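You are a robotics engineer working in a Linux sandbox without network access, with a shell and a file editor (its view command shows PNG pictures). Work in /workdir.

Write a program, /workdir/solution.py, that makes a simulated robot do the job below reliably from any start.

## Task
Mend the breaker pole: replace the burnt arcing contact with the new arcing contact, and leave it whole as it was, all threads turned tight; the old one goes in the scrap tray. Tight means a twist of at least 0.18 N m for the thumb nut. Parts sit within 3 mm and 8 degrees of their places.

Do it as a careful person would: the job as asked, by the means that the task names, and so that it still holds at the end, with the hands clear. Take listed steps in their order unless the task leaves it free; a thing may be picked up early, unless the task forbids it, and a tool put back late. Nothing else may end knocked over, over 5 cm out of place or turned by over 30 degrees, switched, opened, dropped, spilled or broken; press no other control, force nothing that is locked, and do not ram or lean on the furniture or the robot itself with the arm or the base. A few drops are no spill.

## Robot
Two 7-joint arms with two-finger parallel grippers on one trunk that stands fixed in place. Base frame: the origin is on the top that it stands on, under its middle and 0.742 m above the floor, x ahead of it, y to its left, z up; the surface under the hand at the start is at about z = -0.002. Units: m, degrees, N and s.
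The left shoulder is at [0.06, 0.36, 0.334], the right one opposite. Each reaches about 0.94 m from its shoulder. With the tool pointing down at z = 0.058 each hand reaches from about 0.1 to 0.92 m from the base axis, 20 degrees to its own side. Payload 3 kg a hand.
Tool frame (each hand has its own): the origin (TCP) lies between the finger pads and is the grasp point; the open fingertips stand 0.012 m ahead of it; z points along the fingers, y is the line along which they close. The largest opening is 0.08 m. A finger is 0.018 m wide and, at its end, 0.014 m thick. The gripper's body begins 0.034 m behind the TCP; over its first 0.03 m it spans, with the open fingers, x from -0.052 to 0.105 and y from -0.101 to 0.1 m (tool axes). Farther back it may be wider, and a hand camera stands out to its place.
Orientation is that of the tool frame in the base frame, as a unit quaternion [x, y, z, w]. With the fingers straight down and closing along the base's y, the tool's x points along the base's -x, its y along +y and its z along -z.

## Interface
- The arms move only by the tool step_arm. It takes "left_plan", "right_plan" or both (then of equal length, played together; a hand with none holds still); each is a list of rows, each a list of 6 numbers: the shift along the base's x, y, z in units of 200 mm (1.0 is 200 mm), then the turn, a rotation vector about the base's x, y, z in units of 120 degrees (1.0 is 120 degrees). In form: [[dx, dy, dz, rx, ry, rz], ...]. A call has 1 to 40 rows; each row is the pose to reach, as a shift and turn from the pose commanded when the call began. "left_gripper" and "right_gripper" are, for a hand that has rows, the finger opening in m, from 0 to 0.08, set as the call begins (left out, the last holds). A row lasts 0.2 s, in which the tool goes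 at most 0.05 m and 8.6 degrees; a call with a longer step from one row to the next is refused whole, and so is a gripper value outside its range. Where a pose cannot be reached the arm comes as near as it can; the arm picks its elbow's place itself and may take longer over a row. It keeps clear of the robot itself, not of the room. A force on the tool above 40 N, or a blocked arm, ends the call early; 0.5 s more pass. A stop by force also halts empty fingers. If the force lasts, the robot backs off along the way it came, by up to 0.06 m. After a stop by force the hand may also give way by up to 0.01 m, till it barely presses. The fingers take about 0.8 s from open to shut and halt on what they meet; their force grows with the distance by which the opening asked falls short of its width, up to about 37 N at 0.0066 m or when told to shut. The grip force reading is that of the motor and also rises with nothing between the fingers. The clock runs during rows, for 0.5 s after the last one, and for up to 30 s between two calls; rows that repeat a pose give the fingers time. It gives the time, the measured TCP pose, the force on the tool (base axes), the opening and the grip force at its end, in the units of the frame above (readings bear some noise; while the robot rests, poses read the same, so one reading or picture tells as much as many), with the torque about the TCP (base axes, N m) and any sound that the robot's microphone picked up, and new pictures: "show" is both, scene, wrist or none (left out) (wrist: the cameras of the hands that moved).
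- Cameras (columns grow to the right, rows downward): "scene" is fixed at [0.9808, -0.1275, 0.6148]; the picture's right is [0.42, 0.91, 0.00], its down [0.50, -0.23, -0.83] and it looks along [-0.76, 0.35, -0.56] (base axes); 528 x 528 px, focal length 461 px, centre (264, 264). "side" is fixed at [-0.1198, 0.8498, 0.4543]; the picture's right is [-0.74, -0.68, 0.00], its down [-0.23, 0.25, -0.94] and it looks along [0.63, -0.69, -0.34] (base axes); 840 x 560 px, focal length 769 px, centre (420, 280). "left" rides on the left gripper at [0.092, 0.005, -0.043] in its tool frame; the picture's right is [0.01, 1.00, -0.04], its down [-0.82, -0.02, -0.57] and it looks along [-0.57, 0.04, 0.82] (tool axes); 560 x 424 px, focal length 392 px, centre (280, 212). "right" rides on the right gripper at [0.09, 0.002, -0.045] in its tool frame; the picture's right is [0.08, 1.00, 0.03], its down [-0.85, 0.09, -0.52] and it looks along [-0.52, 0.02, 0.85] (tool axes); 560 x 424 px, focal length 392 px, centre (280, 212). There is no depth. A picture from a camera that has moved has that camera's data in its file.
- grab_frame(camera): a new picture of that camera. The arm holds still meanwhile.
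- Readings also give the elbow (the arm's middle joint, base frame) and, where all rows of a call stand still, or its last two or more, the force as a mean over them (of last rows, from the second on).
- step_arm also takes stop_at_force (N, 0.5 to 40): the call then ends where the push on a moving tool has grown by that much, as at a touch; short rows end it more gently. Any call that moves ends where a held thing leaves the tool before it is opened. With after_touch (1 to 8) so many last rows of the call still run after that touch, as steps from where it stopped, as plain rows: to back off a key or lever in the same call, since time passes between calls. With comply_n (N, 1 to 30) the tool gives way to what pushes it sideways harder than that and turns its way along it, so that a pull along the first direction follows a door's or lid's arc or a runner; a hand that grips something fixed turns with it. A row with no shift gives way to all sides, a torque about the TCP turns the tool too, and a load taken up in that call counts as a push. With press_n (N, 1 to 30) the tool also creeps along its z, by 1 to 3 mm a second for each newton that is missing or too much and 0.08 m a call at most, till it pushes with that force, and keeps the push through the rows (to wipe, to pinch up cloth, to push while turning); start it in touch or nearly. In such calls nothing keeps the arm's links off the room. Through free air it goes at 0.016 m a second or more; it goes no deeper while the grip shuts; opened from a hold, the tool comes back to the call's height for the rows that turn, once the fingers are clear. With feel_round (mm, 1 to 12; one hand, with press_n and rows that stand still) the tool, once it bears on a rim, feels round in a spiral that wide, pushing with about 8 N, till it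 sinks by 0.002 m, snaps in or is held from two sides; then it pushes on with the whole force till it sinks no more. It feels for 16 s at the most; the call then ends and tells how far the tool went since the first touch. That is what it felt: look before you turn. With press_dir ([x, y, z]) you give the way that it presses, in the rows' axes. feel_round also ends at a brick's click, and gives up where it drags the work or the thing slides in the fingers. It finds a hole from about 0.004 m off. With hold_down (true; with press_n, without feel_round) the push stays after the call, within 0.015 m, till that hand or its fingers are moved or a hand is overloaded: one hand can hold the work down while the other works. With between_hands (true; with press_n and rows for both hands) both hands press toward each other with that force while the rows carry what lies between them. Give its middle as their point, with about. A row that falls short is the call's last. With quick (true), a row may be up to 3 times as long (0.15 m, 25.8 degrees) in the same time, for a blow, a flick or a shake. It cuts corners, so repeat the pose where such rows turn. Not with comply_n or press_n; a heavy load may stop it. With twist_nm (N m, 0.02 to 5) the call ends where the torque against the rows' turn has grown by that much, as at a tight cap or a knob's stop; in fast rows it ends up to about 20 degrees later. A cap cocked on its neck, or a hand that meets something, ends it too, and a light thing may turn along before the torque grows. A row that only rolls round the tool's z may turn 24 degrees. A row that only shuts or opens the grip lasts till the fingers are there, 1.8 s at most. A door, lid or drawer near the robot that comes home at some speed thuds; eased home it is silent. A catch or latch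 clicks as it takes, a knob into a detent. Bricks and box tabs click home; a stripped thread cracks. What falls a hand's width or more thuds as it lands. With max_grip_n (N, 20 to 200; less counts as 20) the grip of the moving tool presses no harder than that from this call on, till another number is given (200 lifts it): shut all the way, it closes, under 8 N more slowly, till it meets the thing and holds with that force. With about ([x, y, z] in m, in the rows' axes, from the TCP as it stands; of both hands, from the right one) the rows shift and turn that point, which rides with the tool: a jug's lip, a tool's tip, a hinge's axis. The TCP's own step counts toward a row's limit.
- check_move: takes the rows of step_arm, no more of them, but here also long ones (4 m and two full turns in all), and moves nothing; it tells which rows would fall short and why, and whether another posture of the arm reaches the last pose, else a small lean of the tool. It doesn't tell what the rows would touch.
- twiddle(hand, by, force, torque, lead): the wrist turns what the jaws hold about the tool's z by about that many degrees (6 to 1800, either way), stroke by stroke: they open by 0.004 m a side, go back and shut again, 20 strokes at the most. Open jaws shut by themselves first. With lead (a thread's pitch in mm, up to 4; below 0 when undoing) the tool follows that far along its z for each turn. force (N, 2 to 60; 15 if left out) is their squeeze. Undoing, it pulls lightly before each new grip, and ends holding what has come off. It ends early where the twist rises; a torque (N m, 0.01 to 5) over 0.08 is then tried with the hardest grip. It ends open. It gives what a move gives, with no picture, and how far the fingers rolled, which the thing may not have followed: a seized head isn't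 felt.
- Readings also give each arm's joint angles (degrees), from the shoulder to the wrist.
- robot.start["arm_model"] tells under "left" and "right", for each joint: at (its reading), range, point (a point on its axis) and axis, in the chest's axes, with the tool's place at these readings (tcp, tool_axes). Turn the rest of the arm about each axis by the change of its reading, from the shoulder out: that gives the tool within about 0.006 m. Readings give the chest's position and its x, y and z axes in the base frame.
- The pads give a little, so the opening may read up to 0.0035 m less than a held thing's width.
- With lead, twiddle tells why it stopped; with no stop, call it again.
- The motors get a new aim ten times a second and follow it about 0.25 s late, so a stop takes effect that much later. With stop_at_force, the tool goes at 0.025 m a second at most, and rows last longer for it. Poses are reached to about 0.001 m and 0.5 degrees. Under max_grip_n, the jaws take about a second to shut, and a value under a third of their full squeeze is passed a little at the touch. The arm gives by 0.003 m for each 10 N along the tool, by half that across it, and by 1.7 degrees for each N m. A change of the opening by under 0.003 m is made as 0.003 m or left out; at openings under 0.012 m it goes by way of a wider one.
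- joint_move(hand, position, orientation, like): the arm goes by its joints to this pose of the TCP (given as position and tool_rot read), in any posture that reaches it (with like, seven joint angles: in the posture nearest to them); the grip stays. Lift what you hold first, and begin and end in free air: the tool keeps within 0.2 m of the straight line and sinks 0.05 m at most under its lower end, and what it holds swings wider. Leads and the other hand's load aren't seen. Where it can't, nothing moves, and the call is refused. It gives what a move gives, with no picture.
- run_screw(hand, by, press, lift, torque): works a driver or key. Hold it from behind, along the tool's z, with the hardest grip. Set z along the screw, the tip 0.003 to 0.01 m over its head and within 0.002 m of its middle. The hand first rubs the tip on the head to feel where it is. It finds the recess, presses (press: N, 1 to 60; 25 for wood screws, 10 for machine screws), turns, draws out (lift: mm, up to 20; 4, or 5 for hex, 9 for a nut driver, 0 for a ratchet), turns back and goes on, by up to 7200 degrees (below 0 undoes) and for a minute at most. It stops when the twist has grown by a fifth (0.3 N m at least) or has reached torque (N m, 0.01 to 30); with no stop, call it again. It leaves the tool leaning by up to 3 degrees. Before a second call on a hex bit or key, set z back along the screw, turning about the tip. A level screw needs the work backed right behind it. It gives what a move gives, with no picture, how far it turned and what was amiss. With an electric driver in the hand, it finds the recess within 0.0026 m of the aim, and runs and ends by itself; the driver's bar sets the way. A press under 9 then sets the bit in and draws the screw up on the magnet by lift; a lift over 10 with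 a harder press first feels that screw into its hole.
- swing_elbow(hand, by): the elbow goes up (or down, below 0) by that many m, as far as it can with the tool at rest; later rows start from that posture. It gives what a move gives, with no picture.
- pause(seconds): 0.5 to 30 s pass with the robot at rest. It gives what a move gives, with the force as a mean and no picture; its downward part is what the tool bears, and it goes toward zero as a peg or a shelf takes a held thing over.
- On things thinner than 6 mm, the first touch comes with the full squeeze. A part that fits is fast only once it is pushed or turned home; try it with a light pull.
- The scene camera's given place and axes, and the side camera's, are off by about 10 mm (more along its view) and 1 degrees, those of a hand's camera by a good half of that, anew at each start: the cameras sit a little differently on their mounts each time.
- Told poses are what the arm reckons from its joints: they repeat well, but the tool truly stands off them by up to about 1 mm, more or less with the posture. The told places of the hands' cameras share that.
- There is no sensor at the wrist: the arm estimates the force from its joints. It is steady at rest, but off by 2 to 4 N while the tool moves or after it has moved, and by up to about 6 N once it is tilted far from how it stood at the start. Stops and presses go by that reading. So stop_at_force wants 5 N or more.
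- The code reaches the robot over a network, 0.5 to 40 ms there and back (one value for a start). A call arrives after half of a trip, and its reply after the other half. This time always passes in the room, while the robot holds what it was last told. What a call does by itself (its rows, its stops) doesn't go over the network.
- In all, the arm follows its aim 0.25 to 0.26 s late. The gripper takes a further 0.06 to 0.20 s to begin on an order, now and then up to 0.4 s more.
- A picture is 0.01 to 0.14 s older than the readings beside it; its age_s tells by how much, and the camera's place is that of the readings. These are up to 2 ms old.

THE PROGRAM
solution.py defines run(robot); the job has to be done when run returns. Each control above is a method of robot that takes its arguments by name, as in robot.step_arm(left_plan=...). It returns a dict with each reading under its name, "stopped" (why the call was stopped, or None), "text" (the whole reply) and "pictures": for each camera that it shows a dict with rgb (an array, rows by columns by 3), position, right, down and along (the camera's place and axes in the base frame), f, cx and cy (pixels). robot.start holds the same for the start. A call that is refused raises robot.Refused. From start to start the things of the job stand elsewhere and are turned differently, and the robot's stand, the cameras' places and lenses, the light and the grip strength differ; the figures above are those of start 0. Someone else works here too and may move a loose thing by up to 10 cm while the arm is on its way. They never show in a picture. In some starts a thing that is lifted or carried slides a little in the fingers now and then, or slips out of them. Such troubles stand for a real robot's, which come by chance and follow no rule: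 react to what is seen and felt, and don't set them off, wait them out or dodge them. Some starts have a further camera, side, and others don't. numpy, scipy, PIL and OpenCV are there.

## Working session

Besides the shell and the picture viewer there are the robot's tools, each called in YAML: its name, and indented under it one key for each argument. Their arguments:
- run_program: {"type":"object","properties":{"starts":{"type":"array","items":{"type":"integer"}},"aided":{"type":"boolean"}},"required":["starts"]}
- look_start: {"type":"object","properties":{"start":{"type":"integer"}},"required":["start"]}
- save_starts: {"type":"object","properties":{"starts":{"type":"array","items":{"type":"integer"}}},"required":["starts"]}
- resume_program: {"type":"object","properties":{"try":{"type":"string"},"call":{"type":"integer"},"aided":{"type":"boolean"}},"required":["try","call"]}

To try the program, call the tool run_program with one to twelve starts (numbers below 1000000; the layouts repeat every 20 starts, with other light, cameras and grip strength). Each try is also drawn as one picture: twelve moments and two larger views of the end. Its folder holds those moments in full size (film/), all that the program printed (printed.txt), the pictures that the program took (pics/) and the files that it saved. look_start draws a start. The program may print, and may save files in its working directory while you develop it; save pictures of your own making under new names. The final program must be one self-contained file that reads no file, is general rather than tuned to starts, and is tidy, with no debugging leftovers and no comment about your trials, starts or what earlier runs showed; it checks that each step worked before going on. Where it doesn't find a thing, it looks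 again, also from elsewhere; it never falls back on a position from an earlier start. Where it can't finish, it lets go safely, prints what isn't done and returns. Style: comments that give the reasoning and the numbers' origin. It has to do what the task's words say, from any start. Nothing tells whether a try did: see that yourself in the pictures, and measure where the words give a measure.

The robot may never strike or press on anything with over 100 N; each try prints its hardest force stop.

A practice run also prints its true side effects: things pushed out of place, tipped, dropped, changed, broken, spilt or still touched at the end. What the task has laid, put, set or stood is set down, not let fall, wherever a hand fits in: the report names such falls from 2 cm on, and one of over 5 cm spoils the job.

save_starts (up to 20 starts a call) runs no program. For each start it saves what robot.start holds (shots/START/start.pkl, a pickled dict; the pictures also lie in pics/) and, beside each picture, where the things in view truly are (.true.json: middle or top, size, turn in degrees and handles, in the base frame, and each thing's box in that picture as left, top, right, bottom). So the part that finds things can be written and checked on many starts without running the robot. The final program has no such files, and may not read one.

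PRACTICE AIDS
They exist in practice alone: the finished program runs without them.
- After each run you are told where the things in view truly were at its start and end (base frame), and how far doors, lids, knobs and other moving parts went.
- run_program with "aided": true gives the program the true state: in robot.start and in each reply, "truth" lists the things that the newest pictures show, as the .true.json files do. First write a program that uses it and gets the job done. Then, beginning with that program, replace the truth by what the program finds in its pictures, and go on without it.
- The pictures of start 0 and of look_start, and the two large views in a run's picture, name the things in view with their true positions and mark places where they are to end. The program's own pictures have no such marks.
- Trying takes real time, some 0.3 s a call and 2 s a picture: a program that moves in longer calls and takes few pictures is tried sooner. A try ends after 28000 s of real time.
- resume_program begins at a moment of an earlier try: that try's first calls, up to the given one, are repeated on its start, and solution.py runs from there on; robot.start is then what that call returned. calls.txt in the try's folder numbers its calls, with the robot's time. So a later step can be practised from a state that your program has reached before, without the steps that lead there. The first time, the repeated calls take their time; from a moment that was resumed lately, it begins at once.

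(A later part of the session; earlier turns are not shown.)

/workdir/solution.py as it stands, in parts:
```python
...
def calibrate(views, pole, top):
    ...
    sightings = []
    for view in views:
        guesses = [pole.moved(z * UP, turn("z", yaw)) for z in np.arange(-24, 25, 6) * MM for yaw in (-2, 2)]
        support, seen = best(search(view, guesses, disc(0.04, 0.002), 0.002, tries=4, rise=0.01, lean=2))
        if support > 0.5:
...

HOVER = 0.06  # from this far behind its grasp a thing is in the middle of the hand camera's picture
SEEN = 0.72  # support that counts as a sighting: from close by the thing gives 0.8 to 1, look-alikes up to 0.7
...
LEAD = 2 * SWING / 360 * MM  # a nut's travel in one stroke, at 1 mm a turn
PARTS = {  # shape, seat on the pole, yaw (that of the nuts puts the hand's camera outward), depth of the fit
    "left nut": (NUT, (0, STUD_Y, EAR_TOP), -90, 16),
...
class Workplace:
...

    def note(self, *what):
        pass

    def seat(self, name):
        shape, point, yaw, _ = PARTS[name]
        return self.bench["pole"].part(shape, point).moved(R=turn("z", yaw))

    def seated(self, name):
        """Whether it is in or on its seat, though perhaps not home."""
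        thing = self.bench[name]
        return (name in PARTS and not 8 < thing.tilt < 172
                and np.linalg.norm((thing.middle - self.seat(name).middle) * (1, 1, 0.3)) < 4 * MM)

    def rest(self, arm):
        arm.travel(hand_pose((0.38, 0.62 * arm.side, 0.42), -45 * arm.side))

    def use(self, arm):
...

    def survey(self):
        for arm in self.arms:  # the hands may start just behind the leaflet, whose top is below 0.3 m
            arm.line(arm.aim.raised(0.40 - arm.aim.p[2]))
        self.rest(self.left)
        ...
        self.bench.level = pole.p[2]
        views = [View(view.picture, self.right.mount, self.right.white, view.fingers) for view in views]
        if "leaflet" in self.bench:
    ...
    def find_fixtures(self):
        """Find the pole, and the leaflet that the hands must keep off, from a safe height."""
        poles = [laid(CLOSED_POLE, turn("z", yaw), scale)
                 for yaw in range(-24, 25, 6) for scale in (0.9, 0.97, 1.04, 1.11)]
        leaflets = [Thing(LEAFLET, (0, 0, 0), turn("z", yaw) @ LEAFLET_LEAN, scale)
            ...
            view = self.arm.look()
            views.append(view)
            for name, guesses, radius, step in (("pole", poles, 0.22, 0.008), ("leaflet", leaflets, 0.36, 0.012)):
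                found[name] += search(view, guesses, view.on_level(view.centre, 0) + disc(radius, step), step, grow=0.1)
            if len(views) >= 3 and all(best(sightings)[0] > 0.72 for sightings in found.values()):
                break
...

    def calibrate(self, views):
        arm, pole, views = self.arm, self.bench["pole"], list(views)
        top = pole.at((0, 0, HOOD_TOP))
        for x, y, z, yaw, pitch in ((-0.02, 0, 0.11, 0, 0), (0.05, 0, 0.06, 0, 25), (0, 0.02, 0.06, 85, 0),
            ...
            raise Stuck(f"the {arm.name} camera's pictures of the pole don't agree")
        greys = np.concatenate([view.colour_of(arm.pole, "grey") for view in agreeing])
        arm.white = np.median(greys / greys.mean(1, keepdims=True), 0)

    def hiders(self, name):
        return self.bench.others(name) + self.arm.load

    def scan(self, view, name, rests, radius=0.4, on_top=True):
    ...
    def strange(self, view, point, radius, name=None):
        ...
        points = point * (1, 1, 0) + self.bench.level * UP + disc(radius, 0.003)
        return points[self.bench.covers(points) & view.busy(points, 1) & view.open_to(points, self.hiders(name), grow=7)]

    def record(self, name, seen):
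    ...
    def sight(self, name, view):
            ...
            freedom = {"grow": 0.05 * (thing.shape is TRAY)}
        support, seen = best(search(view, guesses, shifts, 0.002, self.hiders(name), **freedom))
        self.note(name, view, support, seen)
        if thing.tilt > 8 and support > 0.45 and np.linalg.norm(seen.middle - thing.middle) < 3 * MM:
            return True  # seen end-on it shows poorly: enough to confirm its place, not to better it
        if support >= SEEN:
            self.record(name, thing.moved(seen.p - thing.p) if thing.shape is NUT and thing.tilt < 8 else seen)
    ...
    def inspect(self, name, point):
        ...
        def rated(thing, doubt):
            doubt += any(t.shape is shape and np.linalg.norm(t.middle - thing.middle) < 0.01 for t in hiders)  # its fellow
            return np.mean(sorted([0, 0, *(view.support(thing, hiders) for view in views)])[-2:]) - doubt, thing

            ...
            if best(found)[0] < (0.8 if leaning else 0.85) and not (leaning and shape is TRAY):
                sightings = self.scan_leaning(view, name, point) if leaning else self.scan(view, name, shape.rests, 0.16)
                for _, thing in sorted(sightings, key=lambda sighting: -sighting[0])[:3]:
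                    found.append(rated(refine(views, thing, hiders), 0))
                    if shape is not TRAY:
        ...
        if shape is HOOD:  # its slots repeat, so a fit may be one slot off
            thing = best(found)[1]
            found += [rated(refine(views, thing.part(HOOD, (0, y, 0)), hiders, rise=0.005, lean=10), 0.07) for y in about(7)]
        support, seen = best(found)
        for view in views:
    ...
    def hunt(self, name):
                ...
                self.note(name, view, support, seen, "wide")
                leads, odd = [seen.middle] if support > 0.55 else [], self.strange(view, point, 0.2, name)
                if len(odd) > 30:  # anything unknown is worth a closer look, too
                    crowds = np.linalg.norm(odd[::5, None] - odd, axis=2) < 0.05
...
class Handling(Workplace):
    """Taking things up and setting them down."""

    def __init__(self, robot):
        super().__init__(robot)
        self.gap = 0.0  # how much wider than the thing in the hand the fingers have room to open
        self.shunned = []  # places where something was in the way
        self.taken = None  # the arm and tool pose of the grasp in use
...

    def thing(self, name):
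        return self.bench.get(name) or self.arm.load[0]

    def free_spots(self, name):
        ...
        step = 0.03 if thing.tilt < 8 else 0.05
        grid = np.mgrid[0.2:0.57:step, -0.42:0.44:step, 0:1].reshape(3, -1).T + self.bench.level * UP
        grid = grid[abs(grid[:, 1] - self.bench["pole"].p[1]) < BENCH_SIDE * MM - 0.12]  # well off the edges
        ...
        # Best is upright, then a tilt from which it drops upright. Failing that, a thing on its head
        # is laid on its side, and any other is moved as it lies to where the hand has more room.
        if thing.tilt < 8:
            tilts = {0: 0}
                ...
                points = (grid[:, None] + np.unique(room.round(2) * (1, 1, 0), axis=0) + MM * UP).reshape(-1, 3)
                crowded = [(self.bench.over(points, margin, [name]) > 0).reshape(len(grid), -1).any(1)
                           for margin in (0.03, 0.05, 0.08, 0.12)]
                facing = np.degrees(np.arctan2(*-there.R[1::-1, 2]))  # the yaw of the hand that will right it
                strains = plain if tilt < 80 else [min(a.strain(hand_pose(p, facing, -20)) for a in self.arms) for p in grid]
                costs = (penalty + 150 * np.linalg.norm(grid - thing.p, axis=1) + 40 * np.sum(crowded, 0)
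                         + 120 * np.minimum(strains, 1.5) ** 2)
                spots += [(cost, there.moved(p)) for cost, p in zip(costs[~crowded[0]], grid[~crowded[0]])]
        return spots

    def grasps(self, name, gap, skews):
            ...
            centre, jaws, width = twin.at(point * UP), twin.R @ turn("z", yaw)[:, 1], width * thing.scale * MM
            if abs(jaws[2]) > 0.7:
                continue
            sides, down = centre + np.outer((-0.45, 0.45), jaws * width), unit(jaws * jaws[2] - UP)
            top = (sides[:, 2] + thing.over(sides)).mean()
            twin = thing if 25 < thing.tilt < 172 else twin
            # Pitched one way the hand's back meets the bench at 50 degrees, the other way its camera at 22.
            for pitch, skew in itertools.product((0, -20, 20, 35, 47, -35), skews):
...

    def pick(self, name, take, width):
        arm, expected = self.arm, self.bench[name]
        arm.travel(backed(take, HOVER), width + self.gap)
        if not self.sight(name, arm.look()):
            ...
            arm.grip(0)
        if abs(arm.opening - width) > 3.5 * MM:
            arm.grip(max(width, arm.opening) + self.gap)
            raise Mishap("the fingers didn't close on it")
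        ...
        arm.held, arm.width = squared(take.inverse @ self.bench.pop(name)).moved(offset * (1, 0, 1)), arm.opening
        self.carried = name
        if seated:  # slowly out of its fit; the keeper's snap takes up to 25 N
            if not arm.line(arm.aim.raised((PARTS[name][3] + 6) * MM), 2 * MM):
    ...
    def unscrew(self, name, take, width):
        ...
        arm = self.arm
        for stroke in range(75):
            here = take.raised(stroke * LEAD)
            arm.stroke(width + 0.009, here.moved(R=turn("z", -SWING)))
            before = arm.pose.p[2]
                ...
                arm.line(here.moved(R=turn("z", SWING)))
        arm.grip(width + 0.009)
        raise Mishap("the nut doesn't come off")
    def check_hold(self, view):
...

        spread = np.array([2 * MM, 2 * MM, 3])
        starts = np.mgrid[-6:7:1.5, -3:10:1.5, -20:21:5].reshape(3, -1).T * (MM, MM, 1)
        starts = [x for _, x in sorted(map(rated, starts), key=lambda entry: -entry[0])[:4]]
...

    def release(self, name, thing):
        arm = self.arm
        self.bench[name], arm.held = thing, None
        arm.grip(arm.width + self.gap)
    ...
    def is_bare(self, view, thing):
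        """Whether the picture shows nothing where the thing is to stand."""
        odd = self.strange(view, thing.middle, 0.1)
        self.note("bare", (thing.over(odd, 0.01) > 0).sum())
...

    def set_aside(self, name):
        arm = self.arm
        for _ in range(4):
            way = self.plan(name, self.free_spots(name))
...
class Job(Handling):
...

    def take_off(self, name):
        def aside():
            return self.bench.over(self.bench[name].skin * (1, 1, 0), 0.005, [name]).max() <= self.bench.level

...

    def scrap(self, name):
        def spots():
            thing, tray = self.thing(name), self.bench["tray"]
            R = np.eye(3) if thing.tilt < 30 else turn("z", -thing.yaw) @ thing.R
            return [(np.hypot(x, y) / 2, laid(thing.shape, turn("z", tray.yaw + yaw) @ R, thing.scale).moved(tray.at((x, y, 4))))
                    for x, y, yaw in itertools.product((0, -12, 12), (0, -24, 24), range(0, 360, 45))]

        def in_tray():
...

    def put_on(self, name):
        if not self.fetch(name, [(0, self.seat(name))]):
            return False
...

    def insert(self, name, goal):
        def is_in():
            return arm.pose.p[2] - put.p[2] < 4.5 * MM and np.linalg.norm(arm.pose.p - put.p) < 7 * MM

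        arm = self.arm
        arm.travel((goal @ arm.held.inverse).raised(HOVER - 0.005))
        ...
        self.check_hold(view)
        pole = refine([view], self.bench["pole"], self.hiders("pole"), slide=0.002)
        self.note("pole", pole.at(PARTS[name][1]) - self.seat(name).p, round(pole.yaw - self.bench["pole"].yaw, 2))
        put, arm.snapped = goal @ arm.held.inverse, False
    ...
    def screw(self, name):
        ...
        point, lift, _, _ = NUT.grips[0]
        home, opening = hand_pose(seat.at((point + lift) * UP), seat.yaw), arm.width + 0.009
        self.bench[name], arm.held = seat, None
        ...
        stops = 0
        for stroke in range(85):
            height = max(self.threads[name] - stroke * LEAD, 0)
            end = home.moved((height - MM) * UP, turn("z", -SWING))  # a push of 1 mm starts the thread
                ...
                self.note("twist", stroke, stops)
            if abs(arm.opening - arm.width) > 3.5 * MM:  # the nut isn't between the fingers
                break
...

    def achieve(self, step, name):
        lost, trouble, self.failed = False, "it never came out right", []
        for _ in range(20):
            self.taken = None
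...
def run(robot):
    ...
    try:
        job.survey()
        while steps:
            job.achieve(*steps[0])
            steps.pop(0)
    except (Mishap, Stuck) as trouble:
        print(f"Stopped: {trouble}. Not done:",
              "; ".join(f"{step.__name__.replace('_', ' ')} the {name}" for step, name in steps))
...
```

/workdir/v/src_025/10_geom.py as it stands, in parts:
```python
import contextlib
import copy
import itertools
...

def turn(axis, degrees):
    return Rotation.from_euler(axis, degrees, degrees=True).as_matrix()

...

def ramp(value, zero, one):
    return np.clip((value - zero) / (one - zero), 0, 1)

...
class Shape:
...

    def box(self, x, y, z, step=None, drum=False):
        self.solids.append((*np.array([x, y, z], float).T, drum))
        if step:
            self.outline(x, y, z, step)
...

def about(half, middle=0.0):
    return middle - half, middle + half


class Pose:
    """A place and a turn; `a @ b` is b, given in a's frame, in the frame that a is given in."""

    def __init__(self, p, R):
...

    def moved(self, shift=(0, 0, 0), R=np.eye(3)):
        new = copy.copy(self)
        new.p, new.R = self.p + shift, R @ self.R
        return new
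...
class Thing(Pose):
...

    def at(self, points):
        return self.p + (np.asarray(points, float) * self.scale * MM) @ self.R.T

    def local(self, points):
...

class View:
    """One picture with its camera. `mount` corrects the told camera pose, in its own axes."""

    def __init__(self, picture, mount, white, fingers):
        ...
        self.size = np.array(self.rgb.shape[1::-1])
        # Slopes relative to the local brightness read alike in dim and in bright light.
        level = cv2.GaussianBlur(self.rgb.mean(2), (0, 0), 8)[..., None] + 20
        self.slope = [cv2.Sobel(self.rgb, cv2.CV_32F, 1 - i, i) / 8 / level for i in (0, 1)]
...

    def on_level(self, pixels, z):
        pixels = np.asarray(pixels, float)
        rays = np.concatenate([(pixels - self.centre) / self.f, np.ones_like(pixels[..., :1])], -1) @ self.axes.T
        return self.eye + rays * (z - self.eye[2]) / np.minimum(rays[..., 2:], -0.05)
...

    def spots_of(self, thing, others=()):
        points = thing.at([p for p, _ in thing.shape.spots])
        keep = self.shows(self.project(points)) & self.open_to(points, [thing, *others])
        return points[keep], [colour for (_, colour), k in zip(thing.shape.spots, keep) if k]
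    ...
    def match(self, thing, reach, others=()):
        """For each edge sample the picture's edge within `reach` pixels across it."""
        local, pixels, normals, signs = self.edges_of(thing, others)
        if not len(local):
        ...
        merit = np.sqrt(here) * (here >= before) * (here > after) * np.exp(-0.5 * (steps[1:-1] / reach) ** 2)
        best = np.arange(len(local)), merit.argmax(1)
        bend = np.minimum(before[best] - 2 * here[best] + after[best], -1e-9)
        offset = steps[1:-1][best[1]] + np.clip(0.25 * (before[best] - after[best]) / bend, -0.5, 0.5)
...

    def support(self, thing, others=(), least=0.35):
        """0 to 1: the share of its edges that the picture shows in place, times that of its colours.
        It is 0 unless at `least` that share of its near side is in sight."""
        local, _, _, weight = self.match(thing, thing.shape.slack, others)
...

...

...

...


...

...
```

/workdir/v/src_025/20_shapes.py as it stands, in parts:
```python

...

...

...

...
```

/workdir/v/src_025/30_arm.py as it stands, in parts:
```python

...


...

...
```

```bash
cd /workdir && cat > tidy1.py <<'E'
from ed import *
sub(G,
'import contextlib\n', '''"""Replace the burnt arcing contact of a breaker pole.

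The pole is taken apart in the reverse of its leaflet's order (thumb nuts, hood, keeper, contact),
the burnt contact is set in the scrap tray, and the pole is built up again with the new one.

The fits leave about 1.5 mm of play, and the fixed cameras are off by 10 mm. So only the hand
cameras are used: each is first calibrated on the pole, and things are then placed by fitting edge
models to its pictures. Since a thing can be moved or can slip, it is looked at before each grasp,
in the hand, and after each release. One that is missing is searched for, and stood up if it lies.

Units are m, degrees and N, but mm within a Shape.
"""

import contextlib
''',
'''def turn(axis, degrees):
''', '''# ---------------------------------------------------------------------------------------- geometry


def turn(axis, degrees):
''',
'''def ramp(value, zero, one):
''', '''def about(half, middle=0.0):
    return middle - half, middle + half


def ramp(value, zero, one):
    """A soft threshold, which goes from 0 to 1 between two values."""
''',
'''def about(half, middle=0.0):
    return middle - half, middle + half


class Pose:''', 'class Pose:',
'''    def box(self, x, y, z, step=None, drum=False):
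''', '''    def box(self, x, y, z, step=None, drum=False):
        """A solid over these ranges; with a step, its edges are to be matched too."""
''',
'''    def moved(self, shift=(0, 0, 0), R=np.eye(3)):
''', '''    def moved(self, shift=(0, 0, 0), R=np.eye(3)):
        """A copy that is shifted, and turned about its own origin."""
''',
'''    def at(self, points):
''', '''    def at(self, points):
        """Where these points of the shape are; `local` is the way back."""
''',
'''class View:
''', '''# ------------------------------------------------------------------------------------------ vision


class View:
''',
'''        # Slopes relative to the local brightness read alike in dim and in bright light.
''', '''        # Slopes relative to the local brightness read alike in dim and in bright light. The 20 grey
        # levels keep the grain of black faces from counting as edges.
''',
'''    def on_level(self, pixels, z):
''', '''    def on_level(self, pixels, z):
        """Where the rays through these pixels come down to the height z."""
''',
'''    def spots_of(self, thing, others=()):
''', '''    def spots_of(self, thing, others=()):
        """The spots of colour in sight: their places and their colours."""
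''',
'''        """For each edge sample the picture's edge within `reach` pixels across it."""
''', '''        """For each edge sample the picture's edge within `reach` pixels across it: points in the
        shape, pixels found, normals and weights. Of several edges a strong and near one wins."""
''',
'''        bend = np.minimum(before[best]''', '''        # A parabola through the three readings places the edge between them.
        bend = np.minimum(before[best]''',
'''        It is 0 unless at `least` that share of its near side is in sight."""
''', '''        It is 0 unless at `least` that share of its near side is in sight. With no spot in sight
        the colours count as 0.8, so that the edges alone have to be very good."""
''',
'''                parts.append(weight * off / (1''', '''                # An edge that is off by over a quarter of the reach is likely another one, and counts less.
                parts.append(weight * off / (1''',
'''def disc(radius, step):
''', '''def disc(radius, step):
    """A level grid of points round the origin."""
''',
'''        thin = slice(None, None, 1 + len(local) // 70)
''', '''        thin = slice(None, None, 1 + len(local) // 70)  # 70 samples are enough to rank by
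''',
'''def best(*sightings):
''', '''def best(*sightings):
    """The (support, thing) with the most support in these lists."""
''',
'''    spread = np.array([0.01] * 3 + [0.02] * 3 + [0.02] * 3 + [3, 0.05])
    first = least''', '''    # Shift (m) and turn (radians) of the mount; shift (m), yaw (degrees) and growth of the pole.
    spread = np.array([0.01] * 3 + [0.02] * 3 + [0.02] * 3 + [3, 0.05])
    # The sightings, each from one picture, are reconciled first; that brings the edges within reach.
    first = least''',
)
s=open(G).read()
a=s.index("        best = np.arange(len(local))");b=s.index("    def support(")
s=s[:a]+s[a:b].replace("best","peak")+s[b:]
open(G,'w').write(s)

sub(S,
'''# The things' forms, measured''', '''# ------------------------------------------------------------------------------------------ shapes

# The things' forms, measured''',
'''def body_shape():
''', '''def body_shape():
    """The pole without its loose parts."""
''',
'''        shape.box(about(3), about(3, STUD_Y * side), (BODY_TOP, STUD_TOP), drum=True)
''', '''        shape.box(about(3), about(3, STUD_Y * side), (BODY_TOP, STUD_TOP), drum=True)  # studs
''',
'''def hood_shape(shape=None, foot=0):
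''', '''def hood_shape(shape=None, foot=0):
    """The slotted hood with its two ears, by itself or set on another shape at the height `foot`."""
''',
'''    # It can also rest on the rims of its collar and its head, on the head's side, and on its top.
''', '''    """A head on a collar. It can also rest on the rims of both, on the head's side, and on its top."""
''',
'''def keeper_shape():
''', '''def keeper_shape():
    """The yellow frame that snaps on over the contact's stem."""
''',
'''    # On its side it rests on the foot's edge and the stem's end, 6 or 8 degrees past level.
    # Standing, it topples at about 22 degrees.
''', '''    """A contact in these colours. On its side it rests on the foot's edge and the stem's end, 6 or 8
    degrees past level. Standing, it topples at about 22 degrees."""
''',
'''    shape.grips = [(36, 3, 0, 16)''', '''    # By the stem, which stands out of the socket, or by the foot.
    shape.grips = [(36, 3, 0, 16)''',
)

sub(A,
'''DOWN = turn("y", 180)
''', '''# -------------------------------------------------------------------------------------------- arms

DOWN = turn("y", 180)  # the tool's axes with the fingers straight down
''',
'WIDE = 0.08\n', 'WIDE = 0.08  # the largest opening\n',
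'''def backed(pose, distance):
''', '''def backed(pose, distance):
    """The tool pose drawn back along the fingers."""
''',
'''    level = 0.0
''', '''    level = 0.0  # the height of its top, once that is measured
''',
'''class Arm:
''', '''class Arm:
    """One arm with its hand and camera, and its ways over the bench."""

''',
'''        self.mount, self.white = np.zeros(6), np.ones(3)
''', '''        self.mount, self.white = np.zeros(6), np.ones(3)  # its camera's error in pose, and its colour cast
''',
'''    def rows(self, poses):
''', '''    def rows(self, poses):
        """The poses as a plan. Each turn goes on from the one before, also beyond half a turn."""
''',
'''            if self.held is not None and ("left the tool"''', '''            # The pads give by up to 3.5 mm; jaws that shut further than that have lost their hold.
            if self.held is not None and ("left the tool"''',
'''    def toward(self, pose, step, degrees):
''', '''    def toward(self, pose, step, degrees):
        """Poses on the straight way there, each at most so far and so many degrees from the last."""
''',
'''    def line(self, pose, step=0.03, rest=0, **options):
''', '''    def line(self, pose, step=0.03, rest=0, **options):
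        """Go straight there, just within the 8.6 degrees that a row may turn, and stay for `rest` rows."""
''',
'''        """Shut or open the fingers, in a row of its own that waits for them, then roll to the pose."""
''', '''        """Shut or open the fingers, in a row of its own that waits for them, then roll to the pose.
        Rows that only roll may turn by up to 24 degrees."""
''',
'''        tallest loose thing, wherever someone may have put it."""
''', '''        tallest loose thing, the hood of up to 70 mm, wherever someone may have put it."""
''',
'''    def reaches(self, *stops):
''', '''    def reaches(self, *stops):
        """Whether the arm gets to these poses in turn. A check takes 40 rows, so 10 are spent on each way."""
''',
)
E
python tidy1.py && cat > same.py <<'E'
import ast,sys,glob,difflib
def norm(d):
    t=ast.parse(''.join(open(f).read() for f in sorted(glob.glob(d+'/*.py'))) if not d.endswith('.py') else open(d).read())
    for n in ast.walk(t):
        if isinstance(n,(ast.Module,ast.ClassDef,ast.FunctionDef)) and ast.get_docstring(n) is not None: n.body=n.body[1:] or [ast.Pass()]
    return ast.unparse(t).split('\n')
for l in difflib.unified_diff(norm(sys.argv[1]),norm(sys.argv[2]),n=0,lineterm=''):
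    if not l.startswith('@@'): print(l[:170])
E
python same.py v/src_025 src
```

```text
--- 
+++ 
+
+def about(half, middle=0.0):
+    return (middle - half, middle + half)
-
-def about(half, middle=0.0):
-    return (middle - half, middle + half)
-        best = (np.arange(len(local)), merit.argmax(1))
-        bend = np.minimum(before[best] - 2 * here[best] + after[best], -1e-09)
-        offset = steps[1:-1][best[1]] + np.clip(0.25 * (before[best] - after[best]) / bend, -0.5, 0.5)
-        weight = ramp(here[best], 0.008, 0.028) * (merit[best] > 0)
+        peak = (np.arange(len(local)), merit.argmax(1))
+        bend = np.minimum(before[peak] - 2 * here[peak] + after[peak], -1e-09)
+        offset = steps[1:-1][peak[1]] + np.clip(0.25 * (before[peak] - after[peak]) / bend, -0.5, 0.5)
+        weight = ramp(here[peak], 0.008, 0.028) * (merit[peak] > 0)
```

```bash
cd /workdir && cat > tidy2.py <<'E'
from ed import *
import re
sub(J,
'''HOVER = 0.06 ''', '''# ----------------------------------------------------------------------------------------- the job

HOVER = 0.06 ''',
'''    def note(self, *what):
        pass

    def seat(self, name):
''', '''    def seat(self, name):
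        """The part as it sits when it is home."""
''',
'''        """Whether it is in or on its seat, though perhaps not home."""
''', '''        """Whether it is in or on its seat: in line with it, though perhaps up to 13 mm short of home."""
''',
'''    def rest(self, arm):
''', '''    def rest(self, arm):
        """Park the hand high up on its own side, out of the other arm's way."""
''',
'''    def survey(self):
''', '''    def survey(self):
        """Find everything on the bench, and calibrate both hand cameras while the pole is still shut."""
''',
'''        views = [View(view.picture, self.right.mount''', '''        # The first pictures are read again, now that the camera and the bench's height are known.
        views = [View(view.picture, self.right.mount''',
'''        """Find the pole, and the leaflet that the hands must keep off, from a safe height."""
''', '''        """Find the pole, and the leaflet that the hands must keep off, from a safe height.
        Both face the robot more or less. Gives the pictures, which cover the bench in front of it."""
''',
'''            views.append(view)
            for name, guesses''', '''            views.append(view)
            middle = view.on_level(view.centre, 0)
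            for name, guesses''',
'search(view, guesses, view.on_level(view.centre, 0) + disc(radius, step), step, grow=0.1)', 'search(view, guesses, middle + disc(radius, step), step, grow=0.1)',
'best(sightings)[0] > 0.72 for', 'best(sightings)[0] > SEEN for',
'''    def calibrate(self, views):
''', '''    def calibrate(self, views):
        """Take six more pictures round the pole and feel the hood's height; that calibrates the camera."""
''',
'''        greys = np.concatenate(''', '''        # The hood is plain grey, so its colour in the pictures is the cast of the light and the camera.
        greys = np.concatenate(''',
'''    def hiders(self, name):
''', '''    def hiders(self, name):
        """All that may stand between the camera and the thing."""
''',
'''        return points[self.bench.covers(points) & view.busy(points, 1) & view.open_to(points, self.hiders(name), grow=7)]
''', '''        unexplained = view.open_to(points, self.hiders(name), grow=7)  # 7 mm for what the shapes leave out
        return points[self.bench.covers(points) & view.busy(points, 1) & unexplained]
''',
'''        thing = self.bench[name]
        if self.seated(name):  # it may be''', '''        thing, hiders = self.bench[name], self.hiders(name)
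        if 8 < thing.tilt < 172:
            # A lying thing may be seen end-on, and shows so little that its place is only confirmed.
            seen = refine([view], thing, hiders, slide=MM)
            self.note(name, view, view.support(seen, hiders), seen)  #DEV
            return view.support(seen, hiders) > 0.15
        if self.seated(name):  # it may be''',
'search(view, guesses, shifts, 0.002, self.hiders(name), **freedom)', 'search(view, guesses, shifts, 0.002, hiders, **freedom)',
'''        if thing.tilt > 8 and support > 0.45 and np.linalg.norm(seen.middle - thing.middle) < 3 * MM:
            return True  # seen end-on it shows poorly: enough to confirm its place, not to better it
''', '',
'''            doubt += any(t.shape is shape and np.linalg.norm(t.middle - thing.middle) < 0.01 for t in hiders)  # its fellow
''', '''            """A freer fit always matches a little better, and is doubted for that. The other nut doesn't count."""
            doubt += any(t.shape is shape and np.linalg.norm(t.middle - thing.middle) < 0.01 for t in hiders)
''',
'''                sightings = self.scan_leaning(view, name, point) if leaning else self.scan(view, name, shape.rests, 0.16)
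                for _, thing in sorted(sightings, key=lambda sighting: -sighting[0])[:3]:
''', '''                leads = self.scan_leaning(view, name, point) if leaning else self.scan(view, name, shape.rests, 0.16)
                for _, thing in sorted(leads, key=lambda lead: -lead[0])[:3]:
''',
'''            thing = best(found)[1]
            found += [rated(refine(views, thing.part(HOOD, (0, y, 0)), hiders, rise=0.005, lean=10), 0.07) for y in about(7)]
''', '''            shifted = [best(found)[1].part(HOOD, (0, y, 0)) for y in about(7)]
            found += [rated(refine(views, thing, hiders, rise=0.005, lean=10), 0.07) for thing in shifted]
''',
'''        for view in views:
            self.note(name, view, support, seen, "inspect")
''', '''        [self.note(name, view, support, seen, "inspect") for view in views]
''',
'''                leads, odd = [seen.middle]''', '''                # From this far a weak likeness is worth a closer look, and so is 3 square cm of anything unknown.
                leads, odd = [seen.middle]''',
'if len(odd) > 30:  # anything unknown is worth a closer look, too', 'if len(odd) > 30:',
'''    """Taking things up and setting them down."""
''', '''    """Taking things up and setting them down.

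    Grasps and places are rated on one scale of cost, on which 100 is a grasp at the very limit of
    the reach. As bad are a hand that leans by 33 degrees, or a hold with the fingertips alone.
    """
''',
'''    def thing(self, name):
''', '''    def thing(self, name):
        """The thing, on the bench or in the hand."""
''',
'''        grid = np.mgrid[0.2:0.57:step''', '''        # Between the arms' feet and the board at the back, where the hands work pointing down.
        grid = np.mgrid[0.2:0.57:step''',
'''        # is laid on its side, and any other is moved as it lies to where the hand has more room.
''', '''        # is laid on its side (108 degrees is near enough to drop there), and any other is moved as it
        # lies to where the hand has more room.
''',
'''                crowded = [(self''', '''                # 3 cm all round is needed for the open fingers; up to 12 cm more room is better.
                crowded = [(self''',
'''                facing = np.degrees(np.arctan2(*-there.R[1::-1, 2]))  # the yaw of the hand that will right it
                strains = plain if tilt < 80 else [min(a.strain(hand_pose(p, facing, -20)) for a in self.arms) for p in grid]
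''', '''                strains = plain
                if tilt >= 80:  # it stays lying: some arm has to get at it the way that rights it
                    facing = np.degrees(np.arctan2(*-there.R[1::-1, 2]))
                    strains = [min(arm.strain(hand_pose(p, facing, -20)) for arm in self.arms) for p in grid]
''',
'''            if abs(jaws[2]) > 0.7:
''', '''            if abs(jaws[2]) > 0.7:  # at over 45 degrees one finger would have to get under it
''',
'''            twin = thing if 25 < thing.tilt < 172 else twin
''', '''            twin = thing if 25 < thing.tilt < 172 else twin  # the goals of a lying thing count from its own axes
''',
'''    def pick(self, name, take, width):
''', '''    def pick(self, name, take, width):
        """Look at the thing from just above, take it as it is seen to lie, and draw it off its seat."""
''',
'''        if abs(arm.opening - width) > 3.5 * MM:
            arm.grip(max''', '''        if abs(arm.opening - width) > PAD_GIVE:
            arm.grip(max''',
'if abs(arm.opening - arm.width) > 3.5 * MM:', 'if abs(arm.opening - arm.width) > PAD_GIVE:',
'''        for stroke in range(75):
''', '''        for stroke in range(75):  # 10 turns; the thread holds for up to 8
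''',
'arm.stroke(width + 0.009, here', 'arm.stroke(width + BACK_OFF, here',
'arm.grip(width + 0.009)', 'arm.grip(width + BACK_OFF)',
'arm.width + 0.009', 'arm.width + BACK_OFF',
'''PARTS = {''', '''BACK_OFF = 9 * MM  # between strokes the jaws open by this much, so that they pass the nut's knurls
PARTS = {''',
'''        spread = np.array([2 * MM, 2 * MM, 3])
''', '''        spread = np.array([2 * MM, 2 * MM, 3])  # across the pads, along the fingers, degrees about the jaws' line
''',
'''    def release(self, name, thing):
''', '''    def release(self, name, thing):
        """Open, and back off to where the camera sees what was let go."""
''',
'''        """Whether the picture shows nothing where the thing is to stand."""
''', '''        """Whether the picture shows nothing where the thing is to stand. A nut gives some 50 points."""
''',
'''    def set_aside(self, name):
''', '''    def set_aside(self, name):
        """Put what is in the hand down on a place that is seen to be free."""
''',
'''    def take_off(self, name):
''', '''    def take_off(self, name):
        """Take a part off the pole and stand it on the bench, clear of everything else."""
''',
'''    def scrap(self, name):
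''', '''    def scrap(self, name):
        """Set a part down in the tray, as near to its middle as the hand can."""
''',
'''            return [(np.hypot(x, y) / 2, laid(thing.shape, turn("z", tray.yaw + yaw) @ R, thing.scale).moved(tray.at((x, y, 4))))
                    for x, y, yaw in itertools.product((0, -12, 12), (0, -24, 24), range(0, 360, 45))]
''', '''            ways = [laid(thing.shape, turn("z", tray.yaw + yaw) @ R, thing.scale) for yaw in range(0, 360, 45)]
            return [(np.hypot(x, y) / 2, there.moved(tray.at((x, y, 4))))
                    for x, y, there in itertools.product((0, -12, 12), (0, -24, 24), ways)]
''',
'''    def put_on(self, name):
''', '''    def check_on(self, name):
        """A last look into the tray, which someone may have moved since the part was put in."""
        views = self.pictures_of(self.bench[name].middle, 0.22, 1)
        for each in ("tray", name):
            if not any(self.sight(each, view) for view in views):
                self.hunt(each)
        return self.scrap(name)

    def put_on(self, name):
        """Fit a part and make it fast; it has to be seen home then, within the 3 mm that the task allows."""
''',
'''    def insert(self, name, goal):
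        def is_in():
''', '''    def insert(self, name, goal):
        """Lower the part into its fit; where it lands on the rim, feel round for the way in."""
        def is_in():
            """A part that has missed stands at least 5 mm too high."""
''',
'''        pole = refine([view], self.bench["pole"], self.hiders("pole"), slide=0.002)
''', '''        pole = refine([view], self.bench["pole"], self.hiders("pole"), slide=0.002)  #DEV
''',
'        self.carried = name\n', '        self.carried = name  #DEV\n',
'''        for stroke in range(85):
''', '''        for stroke in range(85):  # the thread takes up to 8 turns, and may take one or two to catch
''',
'''    def achieve(self, step, name):
''', '''    def achieve(self, step, name):
        """Try a step till it is done. Standing a fallen part up again can take several of the tries."""
''',
'''    try:
        job.survey()
''', '''    steps += [(job.check_on, "burnt contact")]
    try:
        job.survey()
''',
'''    except (Mishap, Stuck) as trouble:
''', '''    except Exception as trouble:  # whatever it is, the hands still have to let go safely
''',
)
sub(A,
'''WIDE = 0.08  # the largest opening
''','''WIDE = 0.08  # the largest opening
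PAD_GIVE = 3.5 * MM  # the opening may read this much less than the width of what is held
''')
s=open(J).read()
s='\n'.join(l+'  #DEV' if 'self.note(' in l and '#DEV' not in l else l for l in s.split('\n'))
open(J,'w').write(s)
E
python tidy2.py && cat > build.sh <<'E'
#!/bin/bash
# build.sh final | build.sh [drops per m] [short 0/1]
cd /workdir
if [ "$1" = final ]; then cat src/*.py | grep -v '#DEV' > solution.py
else cat src/*.py > solution.py; sed "s/@DROP@/${1:-0}/;s/@SHORT@/${2:-0}/" devlog.py >> solution.py; fi
python -m py_compile solution.py && wc -l solution.py
cat src/*.py | grep -v '#DEV' | awk 'length>120{print "LONG "NR": "length}'
E
./build.sh final; python same.py v/src_025 src; grep -h "bare" runs/025_*/log.txt runs/024_*/log.txt | awk '{print $4}' | sort -n | uniq -c | tr '\n' ';'; grep -h "missed" runs/02*/log.txt | cut -d' ' -f3- | tr '\n' ';'
```

```text
1610 solution.py
--- 
+++ 
+
+def about(half, middle=0.0):
+    return (middle - half, middle + half)
-
-def about(half, middle=0.0):
-    return (middle - half, middle + half)
-        best = (np.arange(len(local)), merit.argmax(1))
-        bend = np.minimum(before[best] - 2 * here[best] + after[best], -1e-09)
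-        offset = steps[1:-1][best[1]] + np.clip(0.25 * (before[best] - after[best]) / bend, -0.5, 0.5)
-        weight = ramp(here[best], 0.008, 0.028) * (merit[best] > 0)
+        peak = (np.arange(len(local)), merit.argmax(1))
+        bend = np.minimum(before[peak] - 2 * here[peak] + after[peak], -1e-09)
+        offset = steps[1:-1][peak[1]] + np.clip(0.25 * (before[peak] - after[peak]) / bend, -0.5, 0.5)
+        weight = ramp(here[peak], 0.008, 0.028) * (merit[peak] > 0)
+PAD_GIVE = 3.5 * MM
+BACK_OFF = 9 * MM
-
-    def note(self, *what):
-        pass
+            middle = view.on_level(view.centre, 0)
-                found[name] += search(view, guesses, view.on_level(view.centre, 0) + disc(radius, step), step, grow=0.1)
-            if len(views) >= 3 and all((best(sightings)[0] > 0.72 for sightings in found.values())):
+                found[name] += search(view, guesses, middle + disc(radius, step), step, grow=0.1)
+            if len(views) >= 3 and all((best(sightings)[0] > SEEN for sightings in found.values())):
-        return points[self.bench.covers(points) & view.busy(points, 1) & view.open_to(points, self.hiders(name), grow=7)]
+        unexplained = view.open_to(points, self.hiders(name), grow=7)
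+        return points[self.bench.covers(points) & view.busy(points, 1) & unexplained]
-        thing = self.bench[name]
+        thing, hiders = (self.bench[name], self.hiders(name))
+        if 8 < thing.tilt < 172:
+            seen = refine([view], thing, hiders, slide=MM)
+            self.note(name, view, view.support(seen, hiders), seen)
+            return view.support(seen, hiders) > 0.15
-        support, seen = best(search(view, guesses, shifts, 0.002, self.hiders(name), **freedom))
+        support, seen = best(search(view, guesses, shifts, 0.002, hiders, **freedom))
-        if thing.tilt > 8 and support > 0.45 and (np.linalg.norm(seen.middle - thing.middle) < 3 * MM):
-            return True
-                sightings = self.scan_leaning(view, name, point) if leaning else self.scan(view, name, shape.rests, 0.16)
-                for _, thing in sorted(sightings, key=lambda sighting: -sighting[0])[:3]:
+                leads = self.scan_leaning(view, name, point) if leaning else self.scan(view, name, shape.rests, 0.16)
+                for _, thing in sorted(leads, key=lambda lead: -lead[0])[:3]:
-            thing = best(found)[1]
-            found += [rated(refine(views, thing.part(HOOD, (0, y, 0)), hiders, rise=0.005, lean=10), 0.07) for y in about(7)]
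+            shifted = [best(found)[1].part(HOOD, (0, y, 0)) for y in about(7)]
+            found += [rated(refine(views, thing, hiders, rise=0.005, lean=10), 0.07) for thing in shifted]
-        for view in views:
-            self.note(name, view, support, seen, 'inspect')
+        [self.note(name, view, support, seen, 'inspect') for view in views]
-                facing = np.degrees(np.arctan2(*-there.R[1::-1, 2]))
-                strains = plain if tilt < 80 else [min((a.strain(hand_pose(p, facing, -20)) for a in self.arms)) for p in grid]
+                strains = plain
+                if tilt >= 80:
+                    facing = np.degrees(np.arctan2(*-there.R[1::-1, 2]))
+                    strains = [min((arm.strain(hand_pose(p, facing, -20)) for arm in self.arms)) for p in grid]
-        if abs(arm.opening - width) > 3.5 * MM:
+        if abs(arm.opening - width) > PAD_GIVE:
-            arm.stroke(width + 0.009, here.moved(R=turn('z', -SWING)))
+            arm.stroke(width + BACK_OFF, here.moved(R=turn('z', -SWING)))
-        arm.grip(width + 0.009)
+        arm.grip(width + BACK_OFF)
-            return [(np.hypot(x, y) / 2, laid(thing.shape, turn('z', tray.yaw + yaw) @ R, thing.scale).moved(tray.at((x, y, 4)))) for x, y, yaw in itertools.product((0, 
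+            ways = [laid(thing.shape, turn('z', tray.yaw + yaw) @ R, thing.scale) for yaw in range(0, 360, 45)]
+            return [(np.hypot(x, y) / 2, there.moved(tray.at((x, y, 4)))) for x, y, there in itertools.product((0, -12, 12), (0, -24, 24), ways)]
+    def check_on(self, name):
+        views = self.pictures_of(self.bench[name].middle, 0.22, 1)
+        for each in ('tray', name):
+            if not any((self.sight(each, view) for view in views)):
+                self.hunt(each)
+        return self.scrap(name)
+
-        home, opening = (hand_pose(seat.at((point + lift) * UP), seat.yaw), arm.width + 0.009)
+        home, opening = (hand_pose(seat.at((point + lift) * UP), seat.yaw), arm.width + BACK_OFF)
-            if abs(arm.opening - arm.width) > 3.5 * MM:
+            if abs(arm.opening - arm.width) > PAD_GIVE:
+    steps += [(job.check_on, 'burnt contact')]
-    except (Mishap, Stuck) as trouble:
+    except Exception as trouble:
     47 0;      1 21;      1 25;      1 27;      1 29;      1 52;      1 148;      1 171;      3 172;      1 176;      3 178;      5 181;      8 189;      1 199;      5 204;      1 272;      1 307;      1 316;      1 319;      2 320;      1 327;      1 329;      1 341;      1 371;      1 851;      1 873;      1 879;      1 885;      2 893;      1 921;      1 963;      1 1056;missed [-0.38 -0.03 13.06];missed [-0.14  0.13 11.33];missed [ 0.6  -0.16  6.83];missed [0.66 0.12 8.82];missed [-0.04  0.59  6.12];missed [-0.04  0.33 14.22];missed [ 0.76 -0.27 13.22];missed [ 1.07 -0.3  10.66];missed [ 0.01 -0.24  8.01];missed [-0.45  0.37  8.43];missed [-0.38  0.6  21.45];missed [0.16 0.15 6.52];missed [ 0.1  -0.17  7.21];missed [-0.43  0.45 13.18];missed [-0.26 -0.3  12.09];missed [-0.24 -0.07  7.14];missed [0.1  0.22 7.34];missed [0.82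 1.19 9.41];
```

```bash
cd /workdir && python - <<'E'
from ed import *
sub(J,'''where the thing is to stand. A nut gives some 50 points."""''','''where the thing is to stand."""''',
'''        return (thing.over(odd, 0.01) > 0).sum() < 15
''','''        return (thing.over(odd, 0.01) > 0).sum() < 15  # a quarter of the points that a nut would cover
''',
'''        print(f"Stopped''','''        log(traceback.format_exc())  #DEV
        print(f"Stopped''')
E
./build.sh 0 0; grep -h "bare" runs/020_*/log.txt | awk '{print $4}' | sort -n | uniq -c | tr '\n' ';'
```

```text
1732 solution.py
      4 170;      4 172;      3 176;      2 178;      6 181;      2 189;      2 195;      2 199;      1 204;      1 308;      1 310;      1 318;      1 320;      1 328;      2 329;      1 341;      1 350;      1 360;      1 370;      1 770;      1 774;      1 790;      1 841;      1 864;      1 881;      1 886;      1 893;      1 897;      2 905;      1 915;
```

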